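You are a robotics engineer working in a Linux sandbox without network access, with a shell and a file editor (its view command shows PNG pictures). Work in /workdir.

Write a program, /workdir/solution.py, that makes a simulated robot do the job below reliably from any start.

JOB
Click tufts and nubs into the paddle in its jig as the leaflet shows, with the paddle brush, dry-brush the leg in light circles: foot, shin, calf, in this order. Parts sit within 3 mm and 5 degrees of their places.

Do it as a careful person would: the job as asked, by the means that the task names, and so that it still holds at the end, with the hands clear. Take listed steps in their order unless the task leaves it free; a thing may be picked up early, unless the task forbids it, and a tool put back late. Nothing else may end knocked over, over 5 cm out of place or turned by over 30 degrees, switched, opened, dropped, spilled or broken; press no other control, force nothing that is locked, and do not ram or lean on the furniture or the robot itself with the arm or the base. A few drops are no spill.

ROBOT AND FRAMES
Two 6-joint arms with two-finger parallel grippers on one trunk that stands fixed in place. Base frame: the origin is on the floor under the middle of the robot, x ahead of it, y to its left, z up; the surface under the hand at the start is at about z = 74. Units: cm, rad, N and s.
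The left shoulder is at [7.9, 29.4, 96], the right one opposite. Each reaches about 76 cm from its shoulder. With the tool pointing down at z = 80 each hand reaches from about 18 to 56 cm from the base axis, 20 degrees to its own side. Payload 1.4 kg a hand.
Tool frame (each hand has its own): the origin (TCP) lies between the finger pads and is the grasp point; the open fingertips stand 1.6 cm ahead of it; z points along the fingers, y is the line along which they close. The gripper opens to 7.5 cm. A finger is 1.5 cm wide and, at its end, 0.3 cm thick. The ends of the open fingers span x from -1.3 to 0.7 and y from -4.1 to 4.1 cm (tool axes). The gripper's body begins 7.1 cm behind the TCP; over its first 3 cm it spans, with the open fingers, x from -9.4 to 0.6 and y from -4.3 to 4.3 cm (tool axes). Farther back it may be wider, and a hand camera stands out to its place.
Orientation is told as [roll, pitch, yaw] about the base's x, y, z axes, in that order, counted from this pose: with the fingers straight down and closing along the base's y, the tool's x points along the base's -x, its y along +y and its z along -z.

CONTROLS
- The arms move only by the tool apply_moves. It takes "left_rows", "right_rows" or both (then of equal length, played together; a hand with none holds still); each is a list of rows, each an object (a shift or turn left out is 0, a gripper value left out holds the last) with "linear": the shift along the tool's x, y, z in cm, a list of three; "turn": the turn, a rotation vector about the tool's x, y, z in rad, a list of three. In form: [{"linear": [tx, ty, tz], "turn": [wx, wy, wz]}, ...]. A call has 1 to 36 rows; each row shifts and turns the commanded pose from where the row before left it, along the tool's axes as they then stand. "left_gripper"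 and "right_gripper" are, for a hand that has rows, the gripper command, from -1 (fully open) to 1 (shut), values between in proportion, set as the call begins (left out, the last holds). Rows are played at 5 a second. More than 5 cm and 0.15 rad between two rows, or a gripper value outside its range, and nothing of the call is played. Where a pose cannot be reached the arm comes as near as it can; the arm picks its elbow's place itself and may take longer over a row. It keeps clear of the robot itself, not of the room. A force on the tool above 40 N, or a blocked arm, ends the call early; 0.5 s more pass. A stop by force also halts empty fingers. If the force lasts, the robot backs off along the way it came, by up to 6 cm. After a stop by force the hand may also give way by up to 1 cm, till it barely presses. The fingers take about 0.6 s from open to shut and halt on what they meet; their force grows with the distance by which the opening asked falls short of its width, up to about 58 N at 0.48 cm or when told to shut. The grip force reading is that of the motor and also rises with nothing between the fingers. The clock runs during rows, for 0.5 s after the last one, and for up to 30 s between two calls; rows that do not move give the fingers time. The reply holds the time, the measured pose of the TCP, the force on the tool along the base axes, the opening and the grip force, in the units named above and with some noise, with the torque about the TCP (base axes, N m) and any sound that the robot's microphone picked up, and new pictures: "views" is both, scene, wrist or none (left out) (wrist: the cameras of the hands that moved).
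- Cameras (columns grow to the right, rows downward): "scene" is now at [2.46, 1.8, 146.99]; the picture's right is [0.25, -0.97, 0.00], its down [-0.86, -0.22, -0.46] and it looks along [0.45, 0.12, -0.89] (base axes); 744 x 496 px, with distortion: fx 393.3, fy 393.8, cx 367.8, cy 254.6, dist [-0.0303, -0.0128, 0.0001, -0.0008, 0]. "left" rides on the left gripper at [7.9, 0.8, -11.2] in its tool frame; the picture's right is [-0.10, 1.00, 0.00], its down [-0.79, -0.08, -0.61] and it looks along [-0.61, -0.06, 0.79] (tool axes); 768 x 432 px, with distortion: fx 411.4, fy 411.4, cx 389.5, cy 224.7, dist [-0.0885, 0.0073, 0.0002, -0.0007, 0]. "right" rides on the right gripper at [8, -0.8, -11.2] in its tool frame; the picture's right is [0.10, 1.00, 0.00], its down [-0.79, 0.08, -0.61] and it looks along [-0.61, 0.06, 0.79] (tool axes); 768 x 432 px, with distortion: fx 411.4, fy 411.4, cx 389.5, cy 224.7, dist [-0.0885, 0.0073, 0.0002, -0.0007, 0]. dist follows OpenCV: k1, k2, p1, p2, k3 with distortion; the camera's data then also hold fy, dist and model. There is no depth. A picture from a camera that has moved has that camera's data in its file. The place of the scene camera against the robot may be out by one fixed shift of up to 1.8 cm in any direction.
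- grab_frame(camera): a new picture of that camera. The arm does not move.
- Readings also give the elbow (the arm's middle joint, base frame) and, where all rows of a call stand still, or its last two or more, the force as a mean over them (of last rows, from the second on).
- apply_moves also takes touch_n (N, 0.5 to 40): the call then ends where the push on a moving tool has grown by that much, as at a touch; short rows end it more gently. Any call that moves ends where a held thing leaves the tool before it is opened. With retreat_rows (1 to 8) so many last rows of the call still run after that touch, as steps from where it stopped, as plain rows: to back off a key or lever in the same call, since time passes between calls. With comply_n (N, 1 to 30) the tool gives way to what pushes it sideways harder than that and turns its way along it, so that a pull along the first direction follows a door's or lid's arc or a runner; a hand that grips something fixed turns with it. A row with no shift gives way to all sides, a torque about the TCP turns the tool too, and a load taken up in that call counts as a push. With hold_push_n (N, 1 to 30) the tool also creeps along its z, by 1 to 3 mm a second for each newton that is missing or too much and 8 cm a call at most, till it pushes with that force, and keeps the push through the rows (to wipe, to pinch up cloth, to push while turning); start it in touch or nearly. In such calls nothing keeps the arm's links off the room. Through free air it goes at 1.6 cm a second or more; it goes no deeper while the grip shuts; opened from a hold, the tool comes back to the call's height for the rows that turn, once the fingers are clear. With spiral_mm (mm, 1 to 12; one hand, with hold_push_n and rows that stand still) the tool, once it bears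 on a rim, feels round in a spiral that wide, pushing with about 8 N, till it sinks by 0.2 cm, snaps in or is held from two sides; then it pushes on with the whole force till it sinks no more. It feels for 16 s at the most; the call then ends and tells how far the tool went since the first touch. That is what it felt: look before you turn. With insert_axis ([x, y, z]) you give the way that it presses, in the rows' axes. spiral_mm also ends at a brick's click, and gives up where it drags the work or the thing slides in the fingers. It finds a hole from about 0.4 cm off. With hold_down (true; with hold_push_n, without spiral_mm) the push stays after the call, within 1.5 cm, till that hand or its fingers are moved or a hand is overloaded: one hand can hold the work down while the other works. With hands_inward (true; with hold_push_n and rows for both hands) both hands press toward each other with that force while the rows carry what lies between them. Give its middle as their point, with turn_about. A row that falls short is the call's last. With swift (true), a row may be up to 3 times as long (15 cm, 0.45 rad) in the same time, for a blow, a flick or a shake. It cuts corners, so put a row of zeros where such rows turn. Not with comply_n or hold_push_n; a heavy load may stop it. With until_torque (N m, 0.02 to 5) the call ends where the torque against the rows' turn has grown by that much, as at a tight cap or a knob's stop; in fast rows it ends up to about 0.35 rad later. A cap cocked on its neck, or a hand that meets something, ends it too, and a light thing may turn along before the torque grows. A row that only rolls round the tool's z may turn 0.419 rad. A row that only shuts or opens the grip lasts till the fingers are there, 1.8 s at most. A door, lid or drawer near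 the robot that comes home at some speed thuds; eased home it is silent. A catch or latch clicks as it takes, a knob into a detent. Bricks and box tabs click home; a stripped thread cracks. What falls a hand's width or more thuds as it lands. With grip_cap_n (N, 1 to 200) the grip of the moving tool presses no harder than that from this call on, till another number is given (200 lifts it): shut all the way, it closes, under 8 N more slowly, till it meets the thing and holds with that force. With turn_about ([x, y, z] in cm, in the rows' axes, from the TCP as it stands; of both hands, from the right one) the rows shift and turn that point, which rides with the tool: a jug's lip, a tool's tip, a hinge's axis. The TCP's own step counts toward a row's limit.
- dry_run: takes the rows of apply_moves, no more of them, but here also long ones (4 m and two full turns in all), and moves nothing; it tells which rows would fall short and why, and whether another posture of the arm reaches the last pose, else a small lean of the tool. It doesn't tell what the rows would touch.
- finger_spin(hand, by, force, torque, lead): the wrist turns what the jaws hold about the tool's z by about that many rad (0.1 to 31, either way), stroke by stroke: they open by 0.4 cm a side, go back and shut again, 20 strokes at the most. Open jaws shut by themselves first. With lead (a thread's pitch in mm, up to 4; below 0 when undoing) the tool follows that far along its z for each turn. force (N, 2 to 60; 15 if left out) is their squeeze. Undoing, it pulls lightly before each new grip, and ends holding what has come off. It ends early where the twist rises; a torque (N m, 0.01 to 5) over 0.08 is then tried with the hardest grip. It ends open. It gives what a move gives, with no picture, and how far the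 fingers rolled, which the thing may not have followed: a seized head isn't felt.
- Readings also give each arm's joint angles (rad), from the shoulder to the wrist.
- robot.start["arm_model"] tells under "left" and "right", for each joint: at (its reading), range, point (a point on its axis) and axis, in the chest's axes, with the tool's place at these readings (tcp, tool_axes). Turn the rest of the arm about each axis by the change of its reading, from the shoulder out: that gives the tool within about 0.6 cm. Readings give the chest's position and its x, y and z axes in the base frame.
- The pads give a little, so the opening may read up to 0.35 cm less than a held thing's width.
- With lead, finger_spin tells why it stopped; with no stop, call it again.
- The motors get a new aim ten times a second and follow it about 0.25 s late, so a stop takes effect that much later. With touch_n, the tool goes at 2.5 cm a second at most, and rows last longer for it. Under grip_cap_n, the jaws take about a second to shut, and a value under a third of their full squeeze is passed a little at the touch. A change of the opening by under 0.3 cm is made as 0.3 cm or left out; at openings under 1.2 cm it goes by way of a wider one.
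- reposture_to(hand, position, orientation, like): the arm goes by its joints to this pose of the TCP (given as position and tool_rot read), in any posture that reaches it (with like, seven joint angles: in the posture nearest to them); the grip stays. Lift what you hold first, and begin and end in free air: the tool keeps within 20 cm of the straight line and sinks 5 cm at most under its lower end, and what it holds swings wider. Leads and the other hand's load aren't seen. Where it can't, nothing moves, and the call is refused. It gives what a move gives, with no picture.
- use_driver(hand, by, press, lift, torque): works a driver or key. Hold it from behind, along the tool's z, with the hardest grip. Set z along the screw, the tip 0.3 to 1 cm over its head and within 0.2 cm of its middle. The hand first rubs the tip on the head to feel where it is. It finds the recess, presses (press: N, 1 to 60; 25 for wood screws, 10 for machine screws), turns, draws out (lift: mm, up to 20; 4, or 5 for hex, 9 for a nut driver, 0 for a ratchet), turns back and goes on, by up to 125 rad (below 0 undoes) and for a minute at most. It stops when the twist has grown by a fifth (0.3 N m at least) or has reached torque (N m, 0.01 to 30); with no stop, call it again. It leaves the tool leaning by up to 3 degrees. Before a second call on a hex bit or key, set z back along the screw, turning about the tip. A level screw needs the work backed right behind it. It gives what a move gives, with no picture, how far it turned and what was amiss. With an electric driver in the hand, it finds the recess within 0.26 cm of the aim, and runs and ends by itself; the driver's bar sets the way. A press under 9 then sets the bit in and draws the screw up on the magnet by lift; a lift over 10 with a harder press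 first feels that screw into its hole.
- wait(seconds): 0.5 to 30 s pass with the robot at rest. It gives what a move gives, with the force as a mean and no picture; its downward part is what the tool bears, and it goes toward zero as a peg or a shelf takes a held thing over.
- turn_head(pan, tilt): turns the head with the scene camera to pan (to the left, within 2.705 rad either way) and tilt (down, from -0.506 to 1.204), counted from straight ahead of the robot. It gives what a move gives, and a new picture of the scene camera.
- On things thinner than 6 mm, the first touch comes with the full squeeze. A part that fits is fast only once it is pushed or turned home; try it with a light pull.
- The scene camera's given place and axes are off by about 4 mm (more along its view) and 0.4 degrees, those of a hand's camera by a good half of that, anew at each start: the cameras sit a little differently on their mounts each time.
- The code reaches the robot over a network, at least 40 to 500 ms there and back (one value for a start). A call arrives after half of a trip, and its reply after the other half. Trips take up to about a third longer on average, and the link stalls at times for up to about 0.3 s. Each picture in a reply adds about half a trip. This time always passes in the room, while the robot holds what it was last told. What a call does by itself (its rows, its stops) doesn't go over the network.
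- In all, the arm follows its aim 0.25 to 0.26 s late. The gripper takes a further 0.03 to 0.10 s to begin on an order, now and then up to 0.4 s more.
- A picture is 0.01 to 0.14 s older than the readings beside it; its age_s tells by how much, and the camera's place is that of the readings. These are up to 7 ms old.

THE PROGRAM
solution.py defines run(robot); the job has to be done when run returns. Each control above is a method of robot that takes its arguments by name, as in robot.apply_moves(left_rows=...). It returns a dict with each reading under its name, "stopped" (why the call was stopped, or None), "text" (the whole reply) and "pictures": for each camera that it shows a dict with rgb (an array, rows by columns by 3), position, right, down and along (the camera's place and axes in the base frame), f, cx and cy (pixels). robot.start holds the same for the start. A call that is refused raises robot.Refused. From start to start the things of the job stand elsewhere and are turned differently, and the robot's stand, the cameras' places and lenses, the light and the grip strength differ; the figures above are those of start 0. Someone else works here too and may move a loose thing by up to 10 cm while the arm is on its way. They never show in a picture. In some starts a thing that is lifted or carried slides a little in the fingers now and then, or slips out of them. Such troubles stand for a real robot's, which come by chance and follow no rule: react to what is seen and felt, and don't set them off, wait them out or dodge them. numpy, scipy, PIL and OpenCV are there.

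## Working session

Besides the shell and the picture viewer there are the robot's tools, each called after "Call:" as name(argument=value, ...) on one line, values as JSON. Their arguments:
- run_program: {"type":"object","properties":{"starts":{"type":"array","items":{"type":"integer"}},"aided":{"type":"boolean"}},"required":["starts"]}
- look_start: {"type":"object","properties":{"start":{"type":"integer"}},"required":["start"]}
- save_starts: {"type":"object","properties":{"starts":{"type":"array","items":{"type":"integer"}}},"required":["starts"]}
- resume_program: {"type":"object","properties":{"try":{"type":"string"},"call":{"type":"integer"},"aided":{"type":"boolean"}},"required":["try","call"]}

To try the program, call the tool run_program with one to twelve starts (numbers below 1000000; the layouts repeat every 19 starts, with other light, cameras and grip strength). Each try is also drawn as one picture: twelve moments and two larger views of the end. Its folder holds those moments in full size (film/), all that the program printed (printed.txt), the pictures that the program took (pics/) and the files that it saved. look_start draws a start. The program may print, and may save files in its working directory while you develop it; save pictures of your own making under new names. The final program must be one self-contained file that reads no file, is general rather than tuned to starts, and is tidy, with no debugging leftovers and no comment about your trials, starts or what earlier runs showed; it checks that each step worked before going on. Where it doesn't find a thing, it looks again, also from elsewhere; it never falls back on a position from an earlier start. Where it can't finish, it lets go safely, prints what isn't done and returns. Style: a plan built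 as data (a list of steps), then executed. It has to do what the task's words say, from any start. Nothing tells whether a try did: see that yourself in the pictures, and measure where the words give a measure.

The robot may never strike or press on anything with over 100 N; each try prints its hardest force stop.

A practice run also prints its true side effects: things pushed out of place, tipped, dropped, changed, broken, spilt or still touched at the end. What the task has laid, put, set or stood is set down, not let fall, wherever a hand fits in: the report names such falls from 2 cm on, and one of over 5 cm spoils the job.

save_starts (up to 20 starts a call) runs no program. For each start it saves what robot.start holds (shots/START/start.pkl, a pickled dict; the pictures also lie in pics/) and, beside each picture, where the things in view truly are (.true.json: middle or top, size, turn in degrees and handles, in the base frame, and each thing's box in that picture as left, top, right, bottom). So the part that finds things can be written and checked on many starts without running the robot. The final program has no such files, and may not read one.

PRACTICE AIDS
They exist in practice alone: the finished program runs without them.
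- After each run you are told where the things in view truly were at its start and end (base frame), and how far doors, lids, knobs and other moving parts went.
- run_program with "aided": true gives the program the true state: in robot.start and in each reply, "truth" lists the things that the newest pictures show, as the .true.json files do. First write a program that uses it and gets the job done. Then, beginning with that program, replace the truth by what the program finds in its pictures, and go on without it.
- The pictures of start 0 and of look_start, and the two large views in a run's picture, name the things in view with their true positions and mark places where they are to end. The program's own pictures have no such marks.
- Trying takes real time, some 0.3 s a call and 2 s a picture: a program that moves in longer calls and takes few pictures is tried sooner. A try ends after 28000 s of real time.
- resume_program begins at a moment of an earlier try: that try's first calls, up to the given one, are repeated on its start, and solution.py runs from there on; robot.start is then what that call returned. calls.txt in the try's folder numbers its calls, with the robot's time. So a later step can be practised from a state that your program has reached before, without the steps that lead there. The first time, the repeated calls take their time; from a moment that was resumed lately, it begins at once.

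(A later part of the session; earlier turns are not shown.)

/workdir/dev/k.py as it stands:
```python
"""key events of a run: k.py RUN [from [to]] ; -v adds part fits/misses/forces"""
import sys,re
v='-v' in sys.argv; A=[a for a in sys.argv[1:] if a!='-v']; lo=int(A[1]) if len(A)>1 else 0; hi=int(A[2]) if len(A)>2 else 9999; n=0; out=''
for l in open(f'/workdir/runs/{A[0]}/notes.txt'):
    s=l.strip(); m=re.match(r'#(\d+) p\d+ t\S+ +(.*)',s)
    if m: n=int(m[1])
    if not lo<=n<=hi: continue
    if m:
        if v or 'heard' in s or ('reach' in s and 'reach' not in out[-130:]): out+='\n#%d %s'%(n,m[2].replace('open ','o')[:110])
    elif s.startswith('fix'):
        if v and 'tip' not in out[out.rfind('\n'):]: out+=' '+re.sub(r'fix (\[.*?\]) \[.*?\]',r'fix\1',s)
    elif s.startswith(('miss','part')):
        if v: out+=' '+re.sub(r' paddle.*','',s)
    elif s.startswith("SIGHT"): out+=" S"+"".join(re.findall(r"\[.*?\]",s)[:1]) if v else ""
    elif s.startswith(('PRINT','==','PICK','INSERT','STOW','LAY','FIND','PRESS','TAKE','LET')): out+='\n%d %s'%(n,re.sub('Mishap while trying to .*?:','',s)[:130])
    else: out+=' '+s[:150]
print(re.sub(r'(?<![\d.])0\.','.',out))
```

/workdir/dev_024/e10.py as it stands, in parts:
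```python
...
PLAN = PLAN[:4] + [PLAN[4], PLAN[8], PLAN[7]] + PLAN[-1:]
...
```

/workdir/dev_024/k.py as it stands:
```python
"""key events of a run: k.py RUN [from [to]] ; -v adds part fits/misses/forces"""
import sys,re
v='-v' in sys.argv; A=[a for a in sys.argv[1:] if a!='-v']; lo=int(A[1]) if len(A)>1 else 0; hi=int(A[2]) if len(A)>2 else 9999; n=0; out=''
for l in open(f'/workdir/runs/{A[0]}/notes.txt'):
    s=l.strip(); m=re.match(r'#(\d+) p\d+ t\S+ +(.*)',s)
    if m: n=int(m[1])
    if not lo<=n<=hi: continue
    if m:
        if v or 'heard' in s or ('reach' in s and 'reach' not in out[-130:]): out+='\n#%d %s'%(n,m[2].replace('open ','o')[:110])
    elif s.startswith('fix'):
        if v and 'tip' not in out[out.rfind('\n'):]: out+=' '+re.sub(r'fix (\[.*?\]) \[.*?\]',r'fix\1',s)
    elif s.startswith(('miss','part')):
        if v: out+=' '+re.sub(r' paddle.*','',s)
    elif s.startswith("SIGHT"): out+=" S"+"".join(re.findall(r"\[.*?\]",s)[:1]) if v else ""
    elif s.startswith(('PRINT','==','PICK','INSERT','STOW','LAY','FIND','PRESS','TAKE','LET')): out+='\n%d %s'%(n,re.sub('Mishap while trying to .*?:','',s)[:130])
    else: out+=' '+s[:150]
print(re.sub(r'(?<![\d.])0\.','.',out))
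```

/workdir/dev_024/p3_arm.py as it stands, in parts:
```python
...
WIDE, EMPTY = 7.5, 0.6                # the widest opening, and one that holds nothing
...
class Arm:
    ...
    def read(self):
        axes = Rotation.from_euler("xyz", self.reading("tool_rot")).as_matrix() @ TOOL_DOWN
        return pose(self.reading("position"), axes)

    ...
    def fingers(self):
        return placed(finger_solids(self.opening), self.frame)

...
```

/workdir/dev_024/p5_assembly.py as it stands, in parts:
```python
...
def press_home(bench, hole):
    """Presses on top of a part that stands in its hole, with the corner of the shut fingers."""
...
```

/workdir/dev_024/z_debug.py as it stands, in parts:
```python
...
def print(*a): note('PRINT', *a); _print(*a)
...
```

View /workdir/v/a.png

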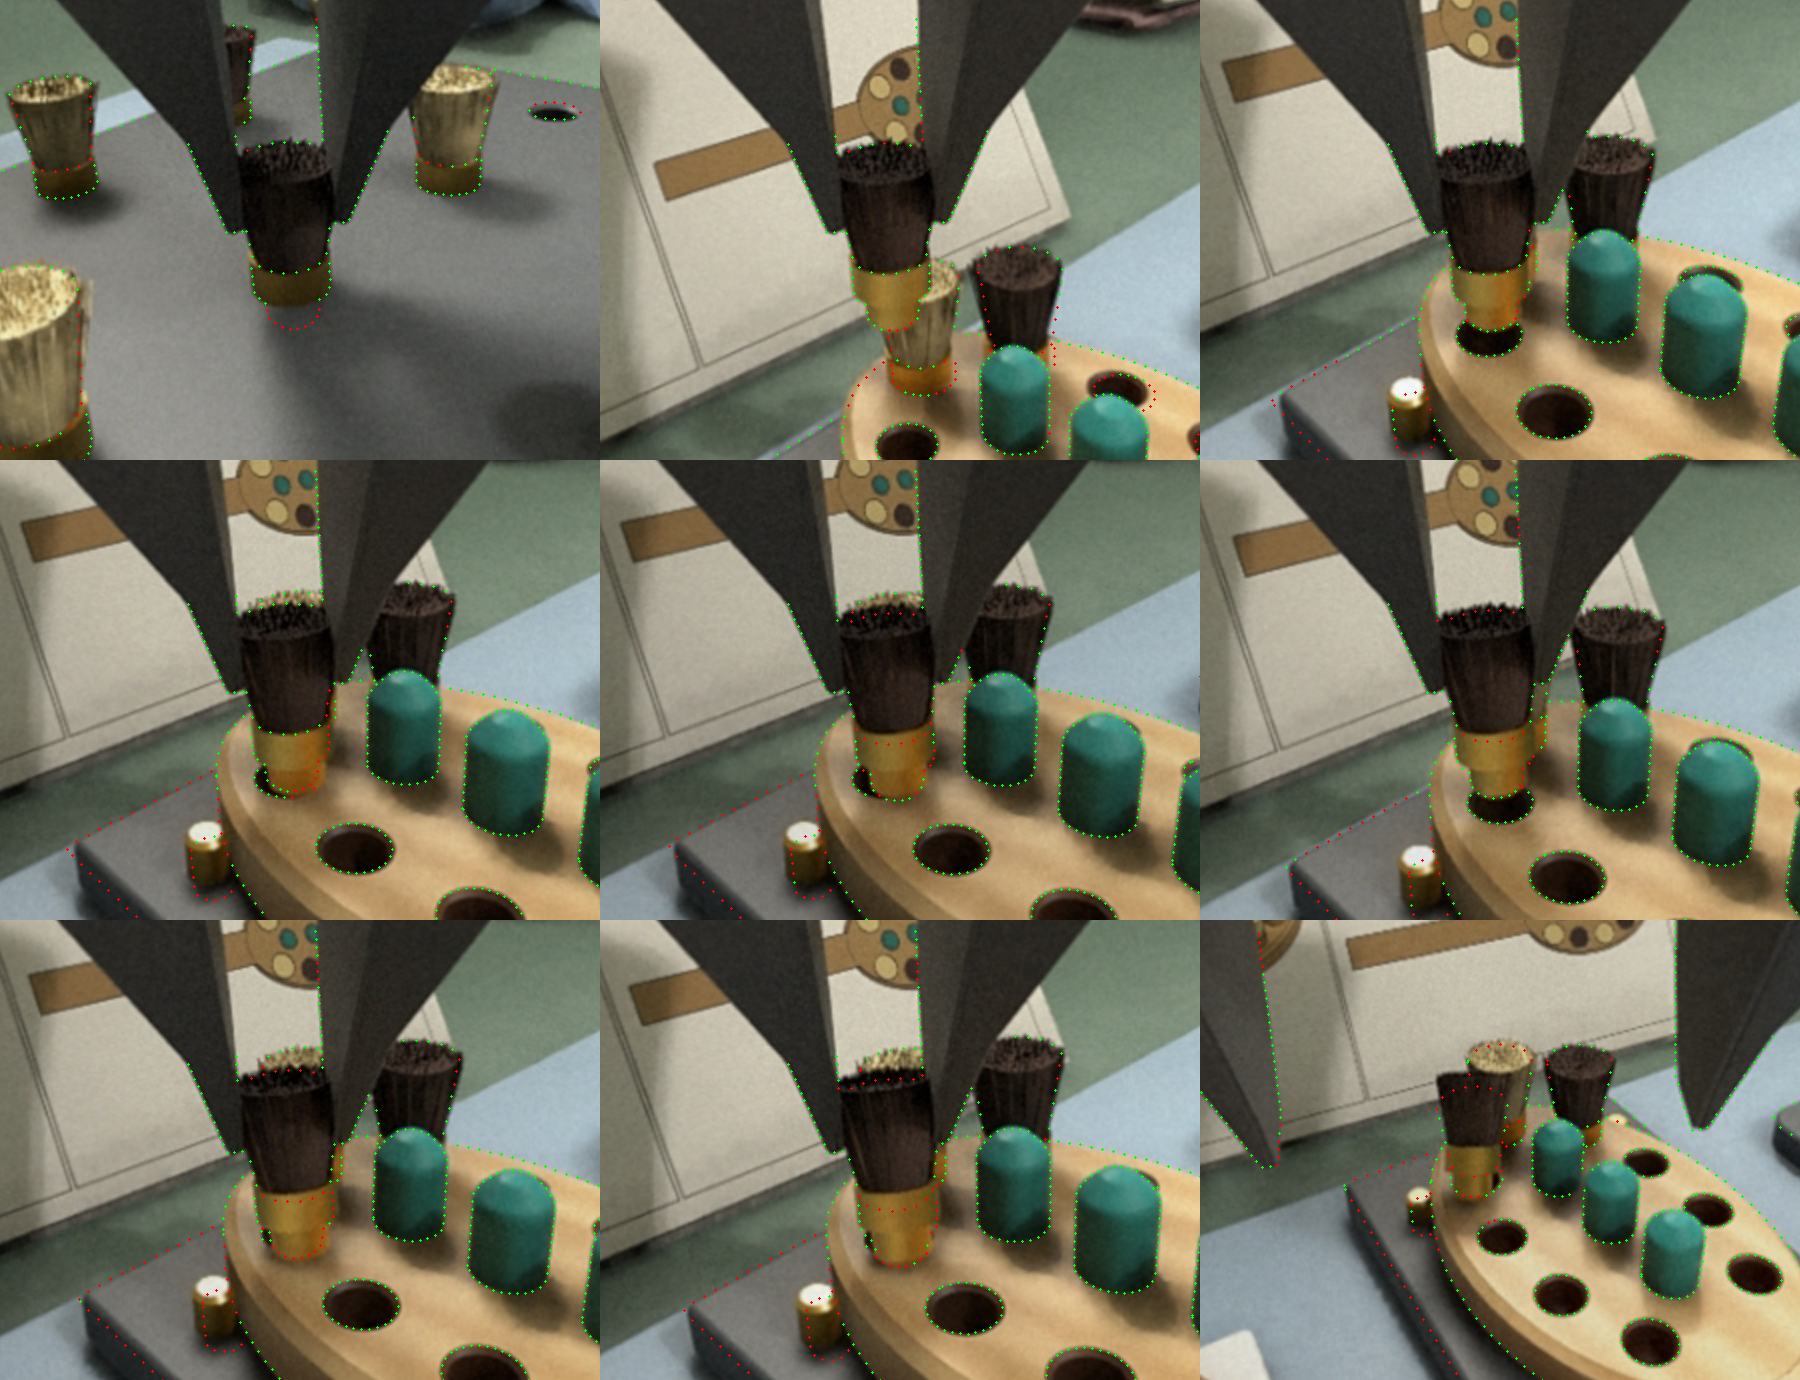

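```bash
cd /workdir
cat > dev/ins2.py <<'EOF'
import sys,glob,re,numpy as np
np.set_printoptions(precision=2,suppress=True,formatter={'float':lambda x:'%5.2f'%x})
vec=lambda s:np.array([float(x) for x in re.findall(r'-?\d+\.?\d*',s)])
rows=[]
for rid in sys.argv[1:]:
  for d in sorted(glob.glob(f'runs/{rid}_start*')):
    try: T=open(d+'/notes.txt').read()
    except: continue
    for blk in re.split(r'\n(?=INSERT)',T)[1:]:
        head=blk.split('\n')[0]
        if not head.startswith('INSERT 78.2'): continue
        blk=re.split(r'\n(?===|PRINT|PRESS_HOME|PICK)',blk)[0]
        aside,tilt=vec(head)[-2:]
        calls=[]
        for c in re.split(r'\n(?=  #)',blk)[1:]:
            n=int(re.match(r'  #(\d+)',c)[1]); F=re.search(r'F\[(.*?)\]',c); m=re.findall(r'miss \[(.*?)\]',c); p=re.findall(r'part (\w+) ([\d.]+) \[(.*?)\]',c)
            calls.append(dict(n=n,F=vec(F[1]) if F else None,m=vec(m[0]) if m else None,p=p,snap='snap' in c,pop='pop' in c))
        desc=[i for i,c in enumerate(calls) if c['m'] is not None and not c['p']]
        kind=next((c['p'][0][0] for c in calls if c['p']),'?')
        if not desc: print(d[5:],calls[0]['n'],'no descent'); continue
        i=desc[0]; sn=[j-desc[-1] for j,c in enumerate(calls) if c['snap']]
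        slide=sum((vec(c['p'][0][2]) for c in calls[:i] if c['p']),np.zeros(6))
        rows.append((tilt,len(desc),calls[i]['F'][2],calls[i]['m'][2],sn[0] if sn else 9))
        if len(desc)>1 or not sn or sn[0]>1 or any(c['pop'] for c in calls) or calls[i]['m'][2]<-.35:
            print(d[5:],calls[i]['n'],kind,'tilt %.2f as %.2f'%(tilt,aside),'desc',len(desc),'before',calls[i-1]['m'][:2],'after',calls[i]['m'],'F',calls[i]['F'][2],'snap',sn,'pop' if any(c['pop'] for c in calls) else '','slide',slide[:3])
A=np.array(rows); print(len(A))
for lo,hi in((0,.35),(.35,.5),(.5,.65),(.65,1)):
    B=A[(A[:,0]>=lo)&(A[:,0]<hi)]; print(lo,hi,len(B),'multi',(B[:,1]>1).sum(),'late snap',(B[:,4]>1).sum(),'none',(B[:,4]==9).sum())
EOF
python3 dev/ins2.py 016 017 018 024
```

```text
018_start0 138 pale tilt 0.22 as 0.01 desc 1 before [ 0.14  0.10] after [ 0.12  0.11 -1.33] F 34.0 snap []  slide [-0.04  0.02 -0.04]
018_start1 75 pale tilt 0.37 as 0.01 desc 1 before [ 0.12 -0.03] after [-0.18  0.09 -0.09] F 1.5 snap []  slide [-0.26  0.18 -0.28]
018_start2 74 pale tilt 0.54 as 0.04 desc 1 before [-0.05  0.03] after [ 0.11 -0.07 -0.19] F 7.1 snap []  slide [ 0.14 -0.20  0.32]
018_start2 138 nub tilt 0.75 as -0.04 desc 2 before [-0.08 -0.01] after [ 0.20  0.15 -0.59] F 9.8 snap []  slide [-0.03  0.04 -0.01]
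018_start8 48 pale tilt 0.24 as 0.00 desc 2 before [ 0.12  0.10] after [ 0.06  0.10 -1.29] F 29.0 snap []  slide [-0.06  0.01 -0.04]
024_start112 153 pale tilt 0.42 as -0.25 desc 3 before [ 0.01  0.05] after [-0.21 -0.08 -0.58] F 10.7 snap [5] pop slide [-0.04  0.02 -0.02]
024_start113 103 nub tilt 0.27 as 0.00 desc 1 before [ 0.02  0.11] after [ 0.02 -0.03 -0.10] F 6.4 snap [4]  slide [-0.07 -0.15 -0.03]
024_start115 20 nub tilt 0.34 as 0.01 desc 1 before [ 0.04 -0.05] after [ 0.02 -0.01 -0.41] F 0.6 snap [1]  slide [-0.04  0.01 -0.01]
024_start115 63 pale tilt 0.42 as -0.01 desc 2 before [ 0.06  0.02] after [ 0.16 -0.03 -0.53] F 5.6 snap [1]  slide [ 0.17 -0.03  0.22]
024_start115 123 dark tilt 0.31 as 0.51 desc 2 before [-0.06 -0.08] after [ 0.17 -0.08 -0.58] F 15.4 snap [1]  slide [ 0.01 -0.01  0.00]
024_start116 68 pale tilt 0.58 as 0.02 desc 2 before [ 0.21 -0.12] after [-0.04 -0.01 -0.71] F 7.1 snap [1]  slide [-0.02 -0.01  0.01]
024_start116 103 dark tilt 0.53 as -0.26 desc 3 before [ 0.08  0.03] after [ 0.03  0.08 -0.66] F 10.7 snap [] pop slide [ 0.01  0.04 -0.02]
024_start117 93 dark tilt 0.26 as -0.00 desc 1 before [ 0.01 -0.01] after [-0.13 -0.01  0.08] F 1.0 snap []  slide [ 1.11 -0.62  1.11]
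024_start123 145 pale tilt 0.43 as 0.24 desc 2 before [-0.20 -0.12] after [-0.24 -0.12 -0.75] F 14.5 snap [1]  slide [-0.01 -0.04 -0.02]
134
0 0.35 99 multi 2 late snap 4 none 3
0.35 0.5 20 multi 3 late snap 2 none 1
0.5 0.65 13 multi 2 late snap 2 none 2
0.65 1 2 multi 1 late snap 1 none 1
```

```bash
cd /workdir; python3 dev/k.py 024_start117 86 104 -v | cut -c1-220;  python3 dev/k.py 024_start112 146 180 -v | cut -c1-220; python3 dev/replay.py 4 1.6 230,60,530,290 024_start117:88,89,90,93 024_start112:152,153,154,157,158,159,161,162
```

```text
#86 L4 o3.42 F[-.2, .1, .8] fix[.04 .01 -.01] tip [-6.60 -17.09 78.24] sup .78 miss [-.13 .03 -.02]
#87 L2 o1.60 F[-.8, 1.7, .3] fix[.00 .04 -.04] tip [-6.74 -16.95 77.99] sup .73 part dark 1.0 [.04 .05 -.00 -.68 -.01 -.14]
87 INSERT 78.2 [-.95 -2.40 81.09] [-.00 .26]
#88 L17 o1.56 F[.9, -.5, .8] fix[-.00 -.15 .17] tip [-.59 -2.47 83.14] sup .89 part dark .42 [.12 -.07 .12 -.19 .06 -.00] miss [.01 -.07 -1.86]
#89 L4 o1.56 F[.0, .9, 1.6] fix[.09 .05 .05] tip [-.47 -2.75 81.50] sup .86 part dark .32 [.13 -.05 .12 .15 -.09 .02] miss [-.09 .23 -1.91]
#90 L3 o1.56 F[.3, -.6, 1.2] fix[-.08 -.21 -.00] tip [-.59 -2.66 80.75] sup .84 part dark .28 [.22 -.21 .25 -.80 .25 -.05] miss [.03 .14 -1.16]
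#91 L2 o1.56 F[.4, -.8, 1.3] fix[-.01 .01 -.01] tip [-.63 -2.60 80.67] sup .85 part dark .47 [.32 -.15 .31 -.05 -.09 -.04] miss [.07 .08 -1.08]
#92 L2 o1.56 F[-3.8, .6, .1] fix[-.03 -.01 -.03] tip [-.57 -2.51 80.68] sup .86 part dark .44 [.32 -.14 .31 .04 -.13 -.02] miss [.01 -.01 -1.09]
#93 L6 o1.56 F[.4, -.9, 1.0] fix[.03 .01 .02] tip [-.43 -2.51 79.51] sup .85 miss [-.13 -.01 .08]
#94 L6 o1.56 F[-4.2, .9, 11.2]
#95 L10 o1.56 F[-2.6, 1.1, 20.8]
#96 L15 o1.56 F[.6, .0, 24.0]
#97 L2 o1.56 F[-1.9, .8, -.2]
#98 L1 o2.17 F[-.9, .4, -1.0]
#99 L6 o2.17 F[.4, .6, -2.5]
99 PRESS_HOME
#100 L3 o7.49 F[3.3, -1.7, -.9] fix[-.01 .14 -.03] tip [-6.63 .10 84.57] sup .78 part dark .23 [-.06 -.03 -.03 .07 -.11 -.00]
100 PRINT  no part stands in the third right hole. RECOVER
#101 L1 o7.49 F[3.4, -1.1, -.1]
#102 L6 o7.49 F[1.6, -.9, -1.5]
#103 L9 o7.49 F[-2.7, -2.5, -1.0]
#104 R1 o7.49 F[-.9, .2, -.2]

#146 R6 o3.42 F[.5, .2, 1.7] fix[.23 .01 .01] tip [.42 -28.03 80.72] sup .68 part pale .87 [-.01 -.00 .00 .00 .00 .00] miss [-.04 -.06 -2.46]
#147 R5 o3.42 F[-1.7, -.7, 1.2] fix[.04 -.03 .01] tip [.37 -28.06 78.36] sup .61 miss [.02 -.03 -.11]
#148 R2 o1.62 F[-4.2, -1.6, 1.3] fix[-.04 -.12 .04] tip [.33 -28.15 78.35] sup .66 part pale .86 [-.01 -.03 -.00 .91 .47 .18]
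148 INSERT 78.2 [-3.74 -2.16 81.37] [-.25 .42]
#149 R20 o1.62 F[1.2, 2.3, 1.0] fix[-.13 -.14 -.38] tip [-3.54 -2.08 83.26] sup .88 part pale .58 [-.03 -.00 -.03 .23 .25 -.03] miss [.37 .23 -1.58]
#150 R4 o1.62 F[-.4, .7, 2.1] fix[.06 .01 .03] tip [-3.09 -2.10 81.54] sup .89 part pale .57 [.02 .03 .04 -.05 .05 .08] miss [-.12 .25 -1.59]
#151 R2 o1.62 F[-5.4, -6.9, -.8] fix[.21 -.23 .00] tip [-3.05 -1.93 81.16] sup .88 part pale .58 [-.02 -.01 -.02 -.16 .03 .02] miss [-.14 .09 -1.19]
#152 R2 o1.62 F[2.7, 2.6, .4] fix[-.02 -.02 -.07] tip [-3.19 -1.90 81.06] sup .86 part pale .52 [-.01 .00 -.01 .10 .16 -.06] miss [.01 .05 -1.09]
#153 R7 o1.62 F[.3, 1.2, 10.7] fix[.08 .03 .24] tip [-3.00 -1.76 80.54] sup .83 miss [-.21 -.08 -.58]
#154 R4 o1.62 F[.7, -.4, -1.6] fix[-.03 -.05 -.30] tip [-3.51 -2.19 80.68] sup .85 part pale .52 [-.08 -.07 -.12 -.51 -.20 .09] miss [.35 .40 -.56]
#155 R2 o1.62 F[-5.9, -6.6, -.9] fix[.01 .05 .17] tip [-3.36 -1.88 81.57] sup .86 part pale .5 [-.06 .00 -.06 -.24 -.08 .20] miss [.18 .07 -1.48]
#156 R7 o1.62 F[1.0, .3, 12.7] fix[-.02 .03 .16] tip [-3.42 -1.96 80.62] sup .84 miss [.24 .15 -.53]
#157 R3 o1.62 F[-6.9, -6.3, .9] fix[-.18 .19 -.16] tip [-3.04 -1.59 81.06] sup .85 part pale .4 [-.07 -.02 -.08 -.31 -.11 .13] miss [-.13 -.21 -.99]
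#158 R3 o1.62 F[3.3, 5.2, -.1] fix[-.04 -.03 -.13] tip [-3.11 -1.67 81.32] sup .87 part pale .53 [-.08 .00 -.08 -.20 -.05 .20] miss [.03 -.12 -1.15]
#159 R2 o1.62 F[-5.7, -6.0, -.2] fix[.01 .04 .11] tip [-2.89 -1.61 81.30] sup .88 part pale .45 [.01 -.03 -.00 -.68 -.36 .04] miss [-.19 -.19 -1.13]
#160 R6 o1.62 F[-2.2, -2.5, 8.4] fix[.07 -.01 .14] tip [-3.09 -1.83 80.56] sup .85 miss [.03 .05 -.40]
#161 R9 o1.61 F[-3.5, -2.2, 20.7]
#162 R12 o1.61 F[-4.7, -1.9, 24.8]
#163 R16 o1.61 F[-2.9, -2.6, 26.6]
#164 R4 o1.61 F[1.2, 1.4, -1.6] heard: pop
#165 R1 o2.11 F[5.4, 5.9, .0] heard: snap
#166 R6 o2.11 F[-4.9, -5.1, .0]
166 PRESS_HOME
#167 R15 o2.11 F[-1.8, 2.0, -1.6]
#168 L12 o7.46 F[-3.9, 2.6, .9] fix[-.12 .44 .33] tip [-8.76 1.37 85.42] sup .55 part pale .59 [.02 -.05 .02 .11 -.08 -.02]
#169 L5 o.00 F[-5.1, 2.9, -.1] fix[.26 .13 -.12] tip [-2.06 -2.33 83.17] sup .66 miss [-.42 .17 -1.38]
#170 L5 o.00 F[2.3, -1.6, .7] fix[-.00 .01 -.06] tip [-2.65 -2.17 81.53] sup .68 miss [.06 -.04 -.05]
#171 L2 o.00 F[2.4, -.6, 1.6] fix[-.02 -.01 .01] tip [-2.46 -2.33 81.63] sup .69 miss [-.20 .10 -.96]
#172 L4 o.00 F[-2.9, 1.3, -.7]
#173 L7 o.00 F[.7, -.3, 2.9]
#174 L10 o.00 F[-2.5, -.1, 1.1]
#175 L15 o.00 F[-1.8, 1.3, 3.5]
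#176 L3 o.00 F[.4, -.5, -1.8]
#177 L3 o.00 F[2.2, -1.1, -1.6]
177 PRESS_HOME
#178 L3 o7.46 F[3.8, -2.2, -.6] fix[-.22 -.30 -.31] tip [-9.00 .35 84.61] sup .62 part pale .57 [.06 .01 .03 .08 -.04 -.01]
#179 L5 o.00 F[-5.8, 2.6, -1.2] fix[-.01 -.23 .08] tip [-2.49 -2.66 83.39] sup .67 miss [-.02 .53 -1.66]
#180 L5 o.00 F[.5, -1.0, 2.2] fix[.02 .03 .04] tip [-2.26 -2.10 81.82] sup .7 miss [-.24 -.01 -.38]
```

View /workdir/v/a.png

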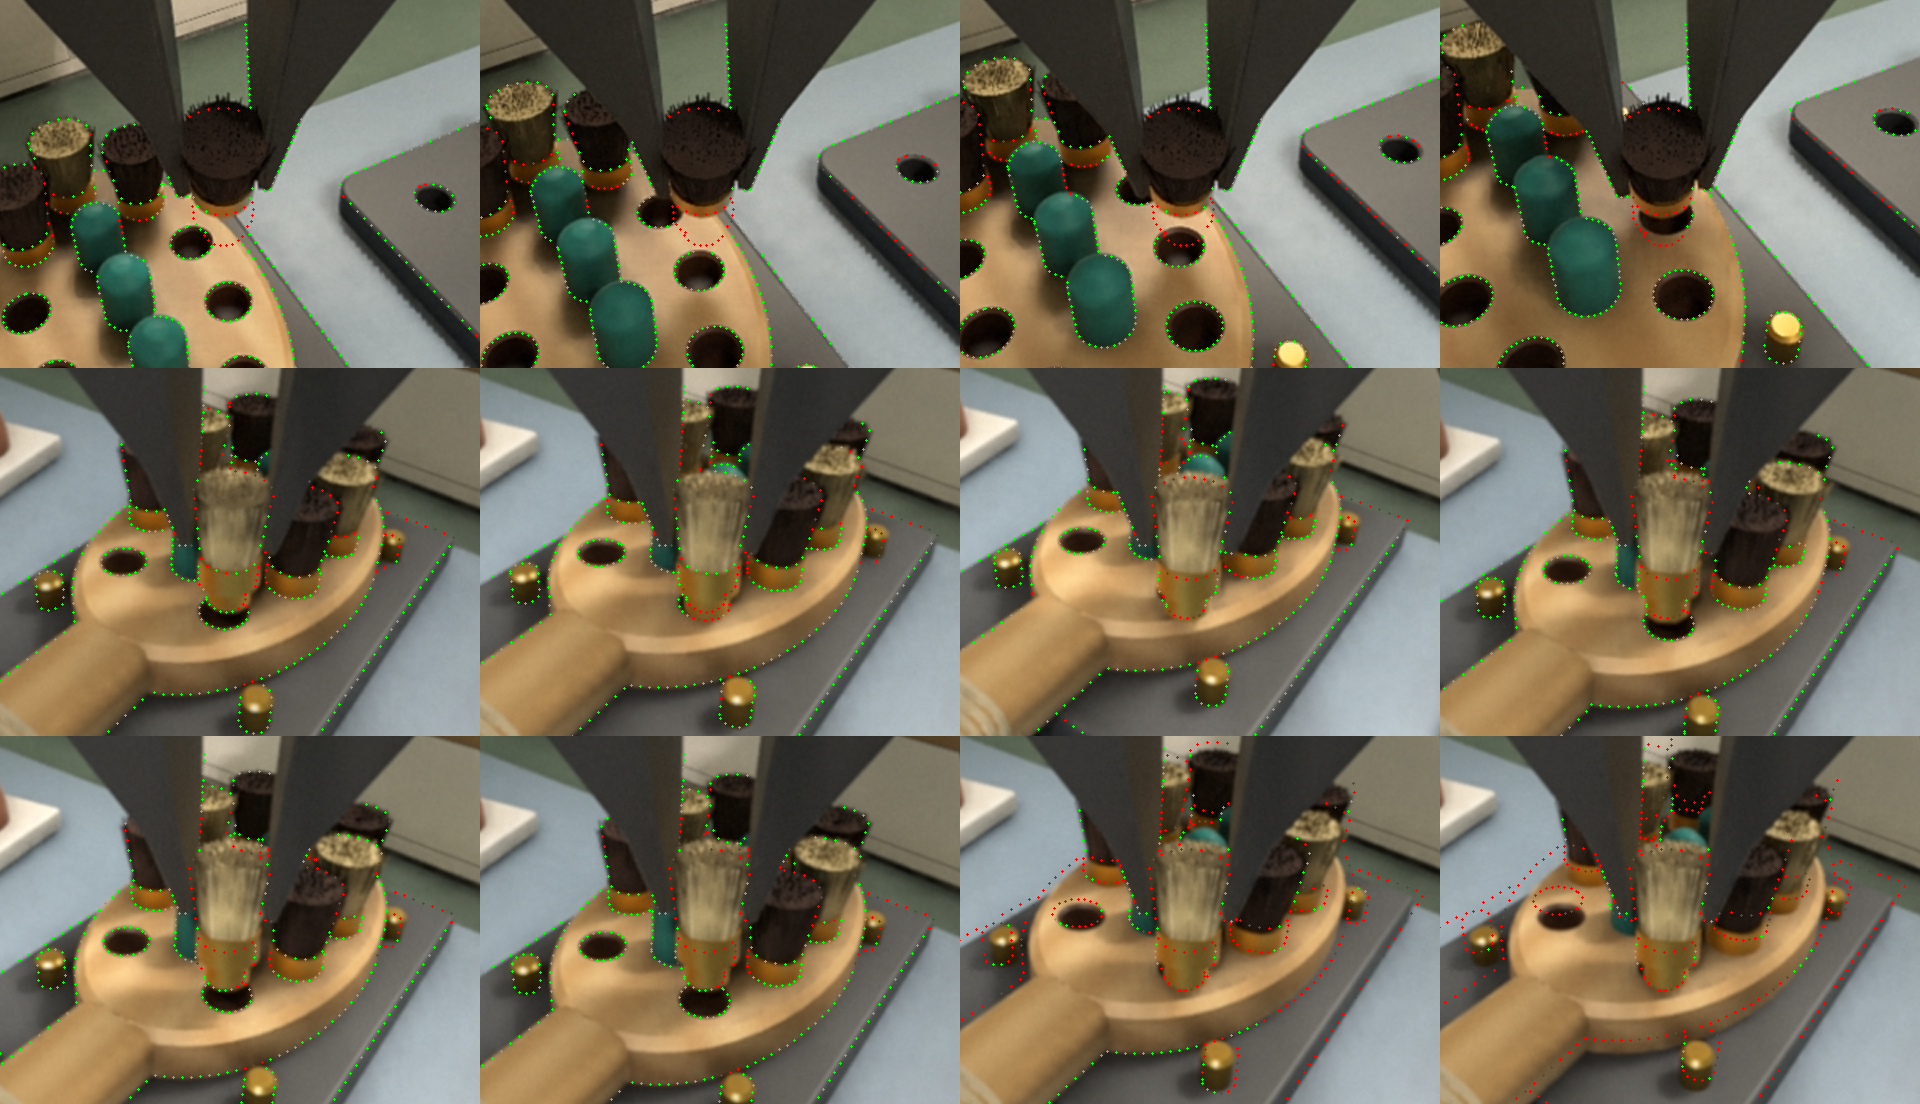

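```bash
cd /workdir; python3 dev/k.py 024_start116 188 275 -v | cut -c1-150 | grep -v -E "^#(19[0-9]|20[0-9]|21[0-9]|22[0-5]|24[0-9]) " ; python3 dev/replay.py 4 1.6 230,60,530,290 024_start116:133,143,209,258,259,260,261
```

```text
#188 L10 o.00 F[-3.0, 1.9, 23.4]
#189 L11 o.00 F[-6.5, 2.7, 26.3]
192 PRINT  a part doesn't click home. RECOVER
197 == click a dark part into the first left hole
197 PRESS_HOME
207 PRESS_HOME
217 PRESS_HOME
#226 L5 o.00 F[-5.3, 3.1, -1.3]
#227 L3 o.00 F[-4.4, 2.4, .1]
227 PRESS_HOME
#228 L3 o7.50 F[5.9, -2.5, -1.3] fix[.05 -.18 -.01] tip [-.37 2.38 84.30] sup .88 part pale .64 [.02 -.05 .07 .23 .04 .02]
#229 L5 o.00 F[3.5, -1.0, .6] fix[-.04 .00 .29] tip [5.26 -.05 83.12] sup .79 miss [.57 .01 -1.20]
#230 L4 o.00 F[-7.6, 3.7, .1] fix[-.03 .00 -.21] tip [5.85 -.11 81.99] sup .82 miss [.03 .06 -.38]
#231 L3 o.00 F[1.2, -1.2, 1.6] fix[.02 -.04 .12] tip [5.93 -.12 81.67] sup .82 miss [-.12 .08 -.86]
#232 L2 o.00 F[-.7, .4, 4.2]
#233 L11 o.00 F[-8.4, 3.2, 17.7]
#234 L12 o.00 F[-5.0, 2.1, 24.1]
#235 L16 o.00 F[-6.6, 2.6, 25.2] heard: snap
#236 L5 o.00 F[-5.6, 2.3, .6]
#237 L3 o.00 F[1.3, -.9, -1.1]
237 PRESS_HOME
#238 L5 o7.50 F[-.6, -.5, -2.2] fix[.25 .18 -.33] tip [-6.83 2.24 84.15] sup .8 part nub .96 [.04 -.01 -.02 -.10 -.07 .01]
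#239 L5 o.00 F[.5, -.2, 1.0] fix[-.01 .04 .12] tip [-1.18 -.84 82.41] sup .83 miss [-.10 .20 -1.34]
247 PRESS_HOME
#250 L5 o.00 F[-5.1, 3.5, .0] fix[-.08 .03 -.23] tip [.89 -.50 81.13] sup .88 miss [.09 .11 -.30]
#251 L2 o.00 F[-3.7, 2.0, .8] fix[.00 .02 -.02] tip [.94 -.39 80.75] sup .87 miss [.06 -.01 -.73]
#252 L3 o.00 F[-.6, -.9, 5.1]
#253 L9 o.00 F[-2.1, .2, 23.8]
#254 L11 o.00 F[-5.5, 1.7, 27.6]
#255 L15 o.00 F[-2.1, 1.7, 29.0]
#256 L4 o.00 F[-.1, .6, 3.6]
#257 L3 o.00 F[-.2, 1.4, -1.3]
257 PRESS_HOME
#258 L3 o7.46 F[6.7, -3.4, .1] fix[.04 -.03 -.04] tip [-3.25 2.16 84.38] sup .87 part nub 1.0 [-.01 .01 .01 .18 .16 .05]
#259 L5 o.00 F[-7.4, 3.7, .4] fix[-.11 .03 .03] tip [2.48 -.25 82.39] sup .86 miss [.67 .02 -1.22]
#260 L5 o.00 F[-7.0, 3.6, .5] fix[.08 .01 .02] tip [3.20 -.38 81.16] sup .87 miss [-.05 .14 -.29]
#261 L2 o.00 F[7.3, -4.4, .8] fix[-.08 -.03 -.18] tip [2.99 -.27 80.44] sup .87 miss [.19 .01 -.37]
#262 L3 o.00 F[-5.3, 2.2, 1.5]
#263 L10 o.00 F[-4.1, 1.6, 10.3]
#264 L11 o.00 F[-1.6, .5, 19.8]
#265 L16 o.00 F[-6.3, 2.1, 20.8]
#266 L4 o.00 F[-.3, .3, -3.4]
#267 L3 o.00 F[.9, .3, -3.7]
267 PRINT  a part doesn't click home. RECOVER
#268 L1 o1.00 F[7.5, -4.3, -1.4] heard: pop, pop
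#269 L6 o1.00 F[.3, .4, -1.6]
#270 L13 o1.00 F[.4, .5, -2.1]
#271 R1 o3.72 F[2.2, -1.0, .4]
#272 turn_head
272 == click a dark part into the first left hole
272 PRESS_HOME
#273 L14 o7.50 F[1.3, -.8, .0] LOOK FAILED .25
#274 L6 o7.50 F[5.4, -2.1, -.3] LOOK FAILED .34
274 PRINT  the hand camera doesn't find the board. RECOVER
#275 L1 o7.50 F[6.1, -2.2, .3]
Mishap while trying to click a dark part into the first left hole: a part doesn't click home.
```

View /workdir/v/a.png

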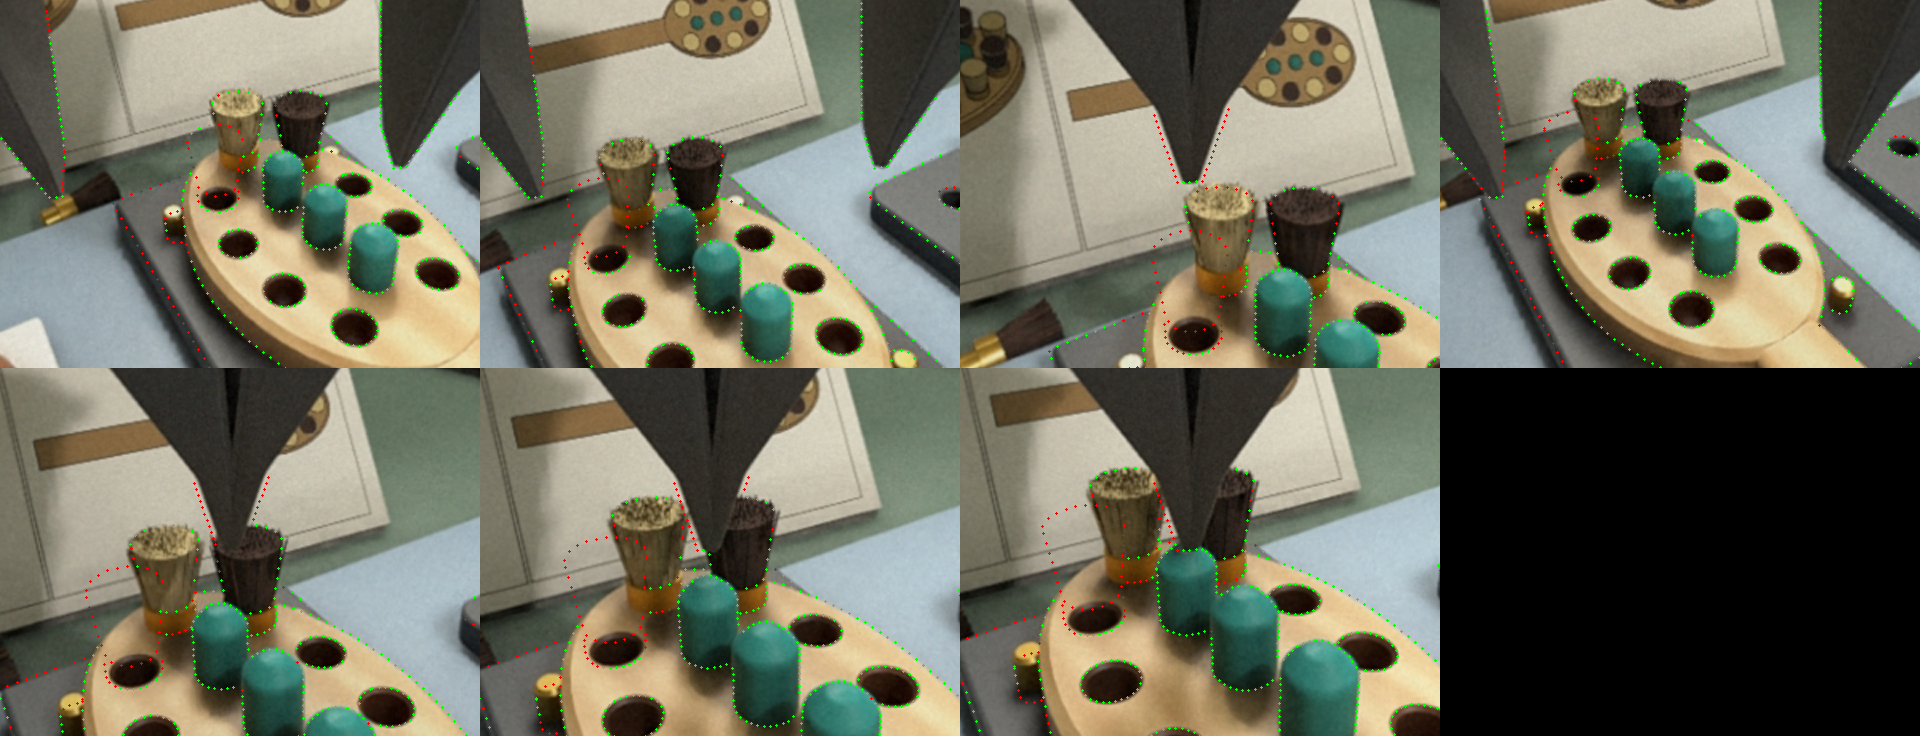

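```bash
cd /workdir
diff -rq dev dev_024 | head; cat dev/ed.py dev/mock.py dev/e10.py; python3 dev/k.py 024_start112 176 215 -v | cut -c1-150
```

```text
Only in dev: ins2.py
Only in dev: t34.py
Only in dev: t35.py
def sub(path,old,new):
    t=open('/workdir/dev/'+path).read(); assert t.count(old)==1,(t.count(old),old[:60]); open('/workdir/dev/'+path,'w').write(t.replace(old,new))
def between(path,a,b,new):
    t=open('/workdir/dev/'+path).read(); assert t.count(a)==1,(t.count(a),a); i=t.index(a); j=t.index(b,i+len(a)) if b else len(t); open('/workdir/dev/'+path,'w').write(t[:i]+new+t[j:])
"""kinematic dry run of the brush steps: no pictures; prints clearances. usage: mock.py cx cy"""
import sys; sys.path.insert(0,'/workdir/dev'); from replay import *
exec(open('/workdir/solution.py').read())
from scipy.spatial import cKDTree
class M:
    class Refused(Exception): pass
    def __init__(s): s.start=dict(load('010_start0')[0][2]); s.start.pop('truth',0); s.r=dict(s.start); s.rows=0
    def apply_moves(s,**k):
        side='left' if 'left_rows' in k else 'right'; a=getattr(b,side); T=a.read; o=b.other(a); keep=a.joints
        if side+'_gripper' in k: s.r[side+'_opening']=max(3.75*(1-k[side+'_gripper']),2.34 if side=='left' else 1.5); b.link.reply[side+'_opening']=s.r[side+'_opening']
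        lo=far=mg=hh=bh=99; xm=-99
        for row in k[side+'_rows']:
            T=T@moved(pose(),np.r_[row['linear'],row.get('turn',[0,0,0])]); a.joints=a.solve(T,a.joints)[0]
            P=np.vstack([x.points[::3] for x in b.brush_solids(UP*200)]); H=hand(a)
            mine=np.vstack([H,P]) if b.paddle.holder is a else H
            lo=min(lo,mine[:,2].min()); xm=max(xm,mine[:,0].max()); mg=min(mg,(a.joints-a.limits[:,0]).min(),(a.limits[:,1]-a.joints).min())
            hh=min(hh,cKDTree(hand(o)).query(H)[0].min())
            if b.paddle.holder: bh=min(bh,cKDTree(hand(b.other(b.paddle.holder))).query(P)[0].min())
        s.rows+=len(k[side+'_rows'])
        print('  %s rows %d low %.1f xmax %.1f margin %.2f hands %.1f brush-other %.1f'%(side,len(k[side+'_rows']),lo,xm,mg,hh,bh),a.joints)
        s.r[side+'_position']=T[:3,3]; s.r[side+'_tool_rot']=Rotation.from_matrix(T[:3,:3]@TOOL_DOWN).as_euler('xyz'); s.r[side+'_joint angles']=np.insert(a.joints,2,0); s.r['text']=''
        return dict(s.r)
def hand(a):
    P=[]; S=np.linspace((0,1),(1,0),11); K=np.kron(np.kron(S,S),S)
    for s in (-1,1): P.append(K@np.array([(x,s*(a.opening/2+y),z) for z,bk,fr,t in ((1.5,-.57,.62,.28),(-5.6,-9.4,.9,2.7)) for x in (bk,fr) for y in (0,t)]))
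    P+=[K@box((-9.4,1),(-4.3,4.3),(-6.6,-11)),K@box((6.5,9.8),(-2,2),(-13,-10))]
    return apply(a.frame,np.vstack(P))
b=Bench(M()); C=list(map(float,sys.argv[1:3]))
for a in b.arms: a.base=pose((-C[0],-C[1],0))
Bench.look=lambda *a:True; find_brush=look_at_leg=lambda *a:True
assume(b); b.leg=pose((-6.9,29,SKIN_Z))
for a in b.arms: park(b,a)
exec(sys.argv[3])

# experiment: let each part fall once; skip the first press of the second part
_lp = lower_peg; _dropped = set()
def lower_peg(b, p, home, rim):
    if rim == FACE_Z and len(b.filled) not in _dropped:
        _dropped.add(len(b.filled)); a = p.holder; g = np.random.default_rng(int(b.link.reply['clock'] * 10))
        a.play(); w = np.r_[g.normal(size=2), 0]; a.queue(moved(a.command, np.r_[w / norm(w) * 2, g.normal(size=2) * 0.2, 0])).play()
        a.shift(w / norm(w) * 2, 0.15).play(4); a.pause(2).play(0); raise Failed('test drop')
    return _lp(b, p, home, rim)
_pd = press_down; _skipped = []
def press_down(b, a, c):
    if c == 2 and not _skipped: _skipped.append(1); return
    return _pd(b, a, c)
def _truth(r, pre, b, p):
    m = apply(inverse(b.viewer.base) @ p.frame, UP * HEIGHT[p.kind] / 2)
    T = [t for t in b.link.reply.get('truth', []) if 'tuft' in t['name'] or 'nub' in t['name']]
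    if T: t = min(T, key=lambda t: norm(t['centre'] - m)); note('      TRUE', t['name'], t['centre'] - m, t.get('tilt'))
_wrap(None, 'find_part', _truth)
PLAN = PLAN[:4] + [PLAN[4], PLAN[8], PLAN[7]] + PLAN[-1:]
LEAFLET = [LEAFLET[i] for i in (0, 4, 3, 1, 2, 5, 6, 7, 8, 9, 10, 11)]

#176 L3 o.00 F[.4, -.5, -1.8]
#177 L3 o.00 F[2.2, -1.1, -1.6]
177 PRESS_HOME
#178 L3 o7.46 F[3.8, -2.2, -.6] fix[-.22 -.30 -.31] tip [-9.00 .35 84.61] sup .62 part pale .57 [.06 .01 .03 .08 -.04 -.01]
#179 L5 o.00 F[-5.8, 2.6, -1.2] fix[-.01 -.23 .08] tip [-2.49 -2.66 83.39] sup .67 miss [-.02 .53 -1.66]
#180 L5 o.00 F[.5, -1.0, 2.2] fix[.02 .03 .04] tip [-2.26 -2.10 81.82] sup .7 miss [-.24 -.01 -.38]
#181 L2 o.00 F[4.9, -1.7, 2.0] fix[.09 .21 -.10] tip [-2.56 -1.93 81.29] sup .69 miss [.06 -.16 -.65]
#182 L4 o.00 F[-.6, -.4, 10.8]
#183 L7 o.00 F[-2.2, 2.1, 27.5]
#184 L9 o.00 F[-2.1, .9, 29.0]
#185 L14 o.00 F[-3.6, 1.6, 26.2] heard: snap
#186 L3 o.00 F[-2.9, 2.0, -1.3]
#187 L3 o.00 F[.3, -1.2, -1.7]
187 == click a pale part into the fourth left hole
187 PICK left pale [.70 -17.00 75.90] [.00 .49 1.80]
#188 L10 o3.40 F[-3.9, 2.9, 1.0] fix[-.22 -.09 -.05] tip [.04 -17.02 80.60] sup .81 part pale .84 [-.02 .00 -.00 .00 .00 .00] miss [.40 .21 -2.56]
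#189 L5 o3.40 F[.3, -.5, 1.3] fix[.08 -.06 -.06] tip [.61 -16.74 77.98] sup .66 miss [-.17 -.06 .05]
#190 L2 o1.62 F[1.8, -2.1, 3.9] fix[-.01 -.00 -.02] tip [.61 -16.75 77.95] sup .61 part pale .74 [.02 .04 .00 -1.41 1.42 .06]
190 INSERT 78.2 [-3.97 1.84 80.92] [.11 .48]
#191 L18 o1.62 F[-.6, .4, 1.1] fix[-.17 .08 .16] tip [-3.69 1.59 83.45] sup .69 part pale .69 [-.00 .03 -.01 .35 -.05 .09] miss [.43 .07 -2.20]
#192 L5 o1.61 F[-1.5, -.9, 1.4] fix[-.02 -.16 -.02] tip [-3.09 1.52 81.19] sup .77 part pale .67 [-.01 .01 -.02 .25 -.03 -.16] miss [.09 .11 -1.61]
#193 L2 o1.61 F[.0, -1.1, .9] fix[.02 -.01 .01] tip [-2.97 1.58 80.81] sup .77 part pale .67 [.01 .00 .01 .12 .00 -.08] miss [-.03 .04 -1.25]
#194 L6 o1.61 F[-2.9, 1.2, 8.2] fix[.03 .04 .06] tip [-3.02 1.65 79.68] sup .72 miss [.01 -.01 -.11]
#195 L8 o1.61 F[-6.7, 2.2, 25.1] heard: snap
#196 L2 o1.61 F[-2.0, 1.6, -.9]
#197 L1 o2.11 F[-.3, .9, -1.6]
#198 L6 o2.11 F[.0, -.2, -1.5]
198 == see where the leg lies now
#199 L11 o2.11 F[-1.6, -.9, -2.5]
#200 turn_head
200 == take the brush
200 TAKE_BRUSH
#201 L12 o4.71 F[-2.6, 2.2, .4] fix[-.03 .16 -.21] tip [-14.92 -.40 83.96] sup .87
#202 L4 o4.71 F[-1.2, .8, 1.8] fix[.10 -.06 .00] tip [-14.52 -.67 79.23] sup .8 miss [.15 .23 -3.26]
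#203 L6 o4.71 F[.0, -.1, 1.9] fix[-.07 -.06 .02] tip [-14.44 -.31 76.06] sup .81
#204 L2 o2.34 F[-5.2, 2.3, 2.1] GRIP [-.02 .00 .04 -.00 .63 .00]
#205 L6 o2.34 F[-.5, -.2, -3.3] fix[-.08 .14 -.13] tip [-14.46 -.11 80.48] sup .9 BRUSH True .97 [-.06 -.06 -.04 -.27 -.57 -.57]
205 == turn the bristles down
#206 L13 o2.34 F[-.6, -.9, -3.2]
206 TAKE_OVER
#207 R29 o4.71 F[-3.2, -2.9, .6] BRUSH True .81 [-.29 -.32 .83 1.14 1.08 -.03] miss [3.19 5.05 -.33]
#208 R6 o4.71 F[-1.6, -2.4, .4] BRUSH True .68 [-.01 .06 -.11 .18 -.11 -.19] miss [-.10 .09 -.19]
#209 R2 o1.53 F[-1.0, -2.9, -.4]
#210 L1 o4.74 F[-.6, -.2, -1.0] GRIP [.14 -.04 -.00 -.00 -.00 .22]
#211 L8 o4.74 F[1.4, -1.0, 2.4]
#212 R24 o1.52 F[1.3, .9, -.1]
#213 grab_frame BRUSH True .97 [.30 .27 .43 -.09 .25 -1.01]
213 TAKE_OVER
#214 L9 o4.74 F[-4.1, 2.3, -2.1] BRUSH True .83 [.42 -.07 .37 -.41 .67 .34] miss [3.31 -2.75 -1.33]
#215 L5 o4.74 F[-4.6, 2.3, -2.1] BRUSH False .34 [-.00 .00 -.00 .00 .00 .00] miss [.17 .06 -.03]
```

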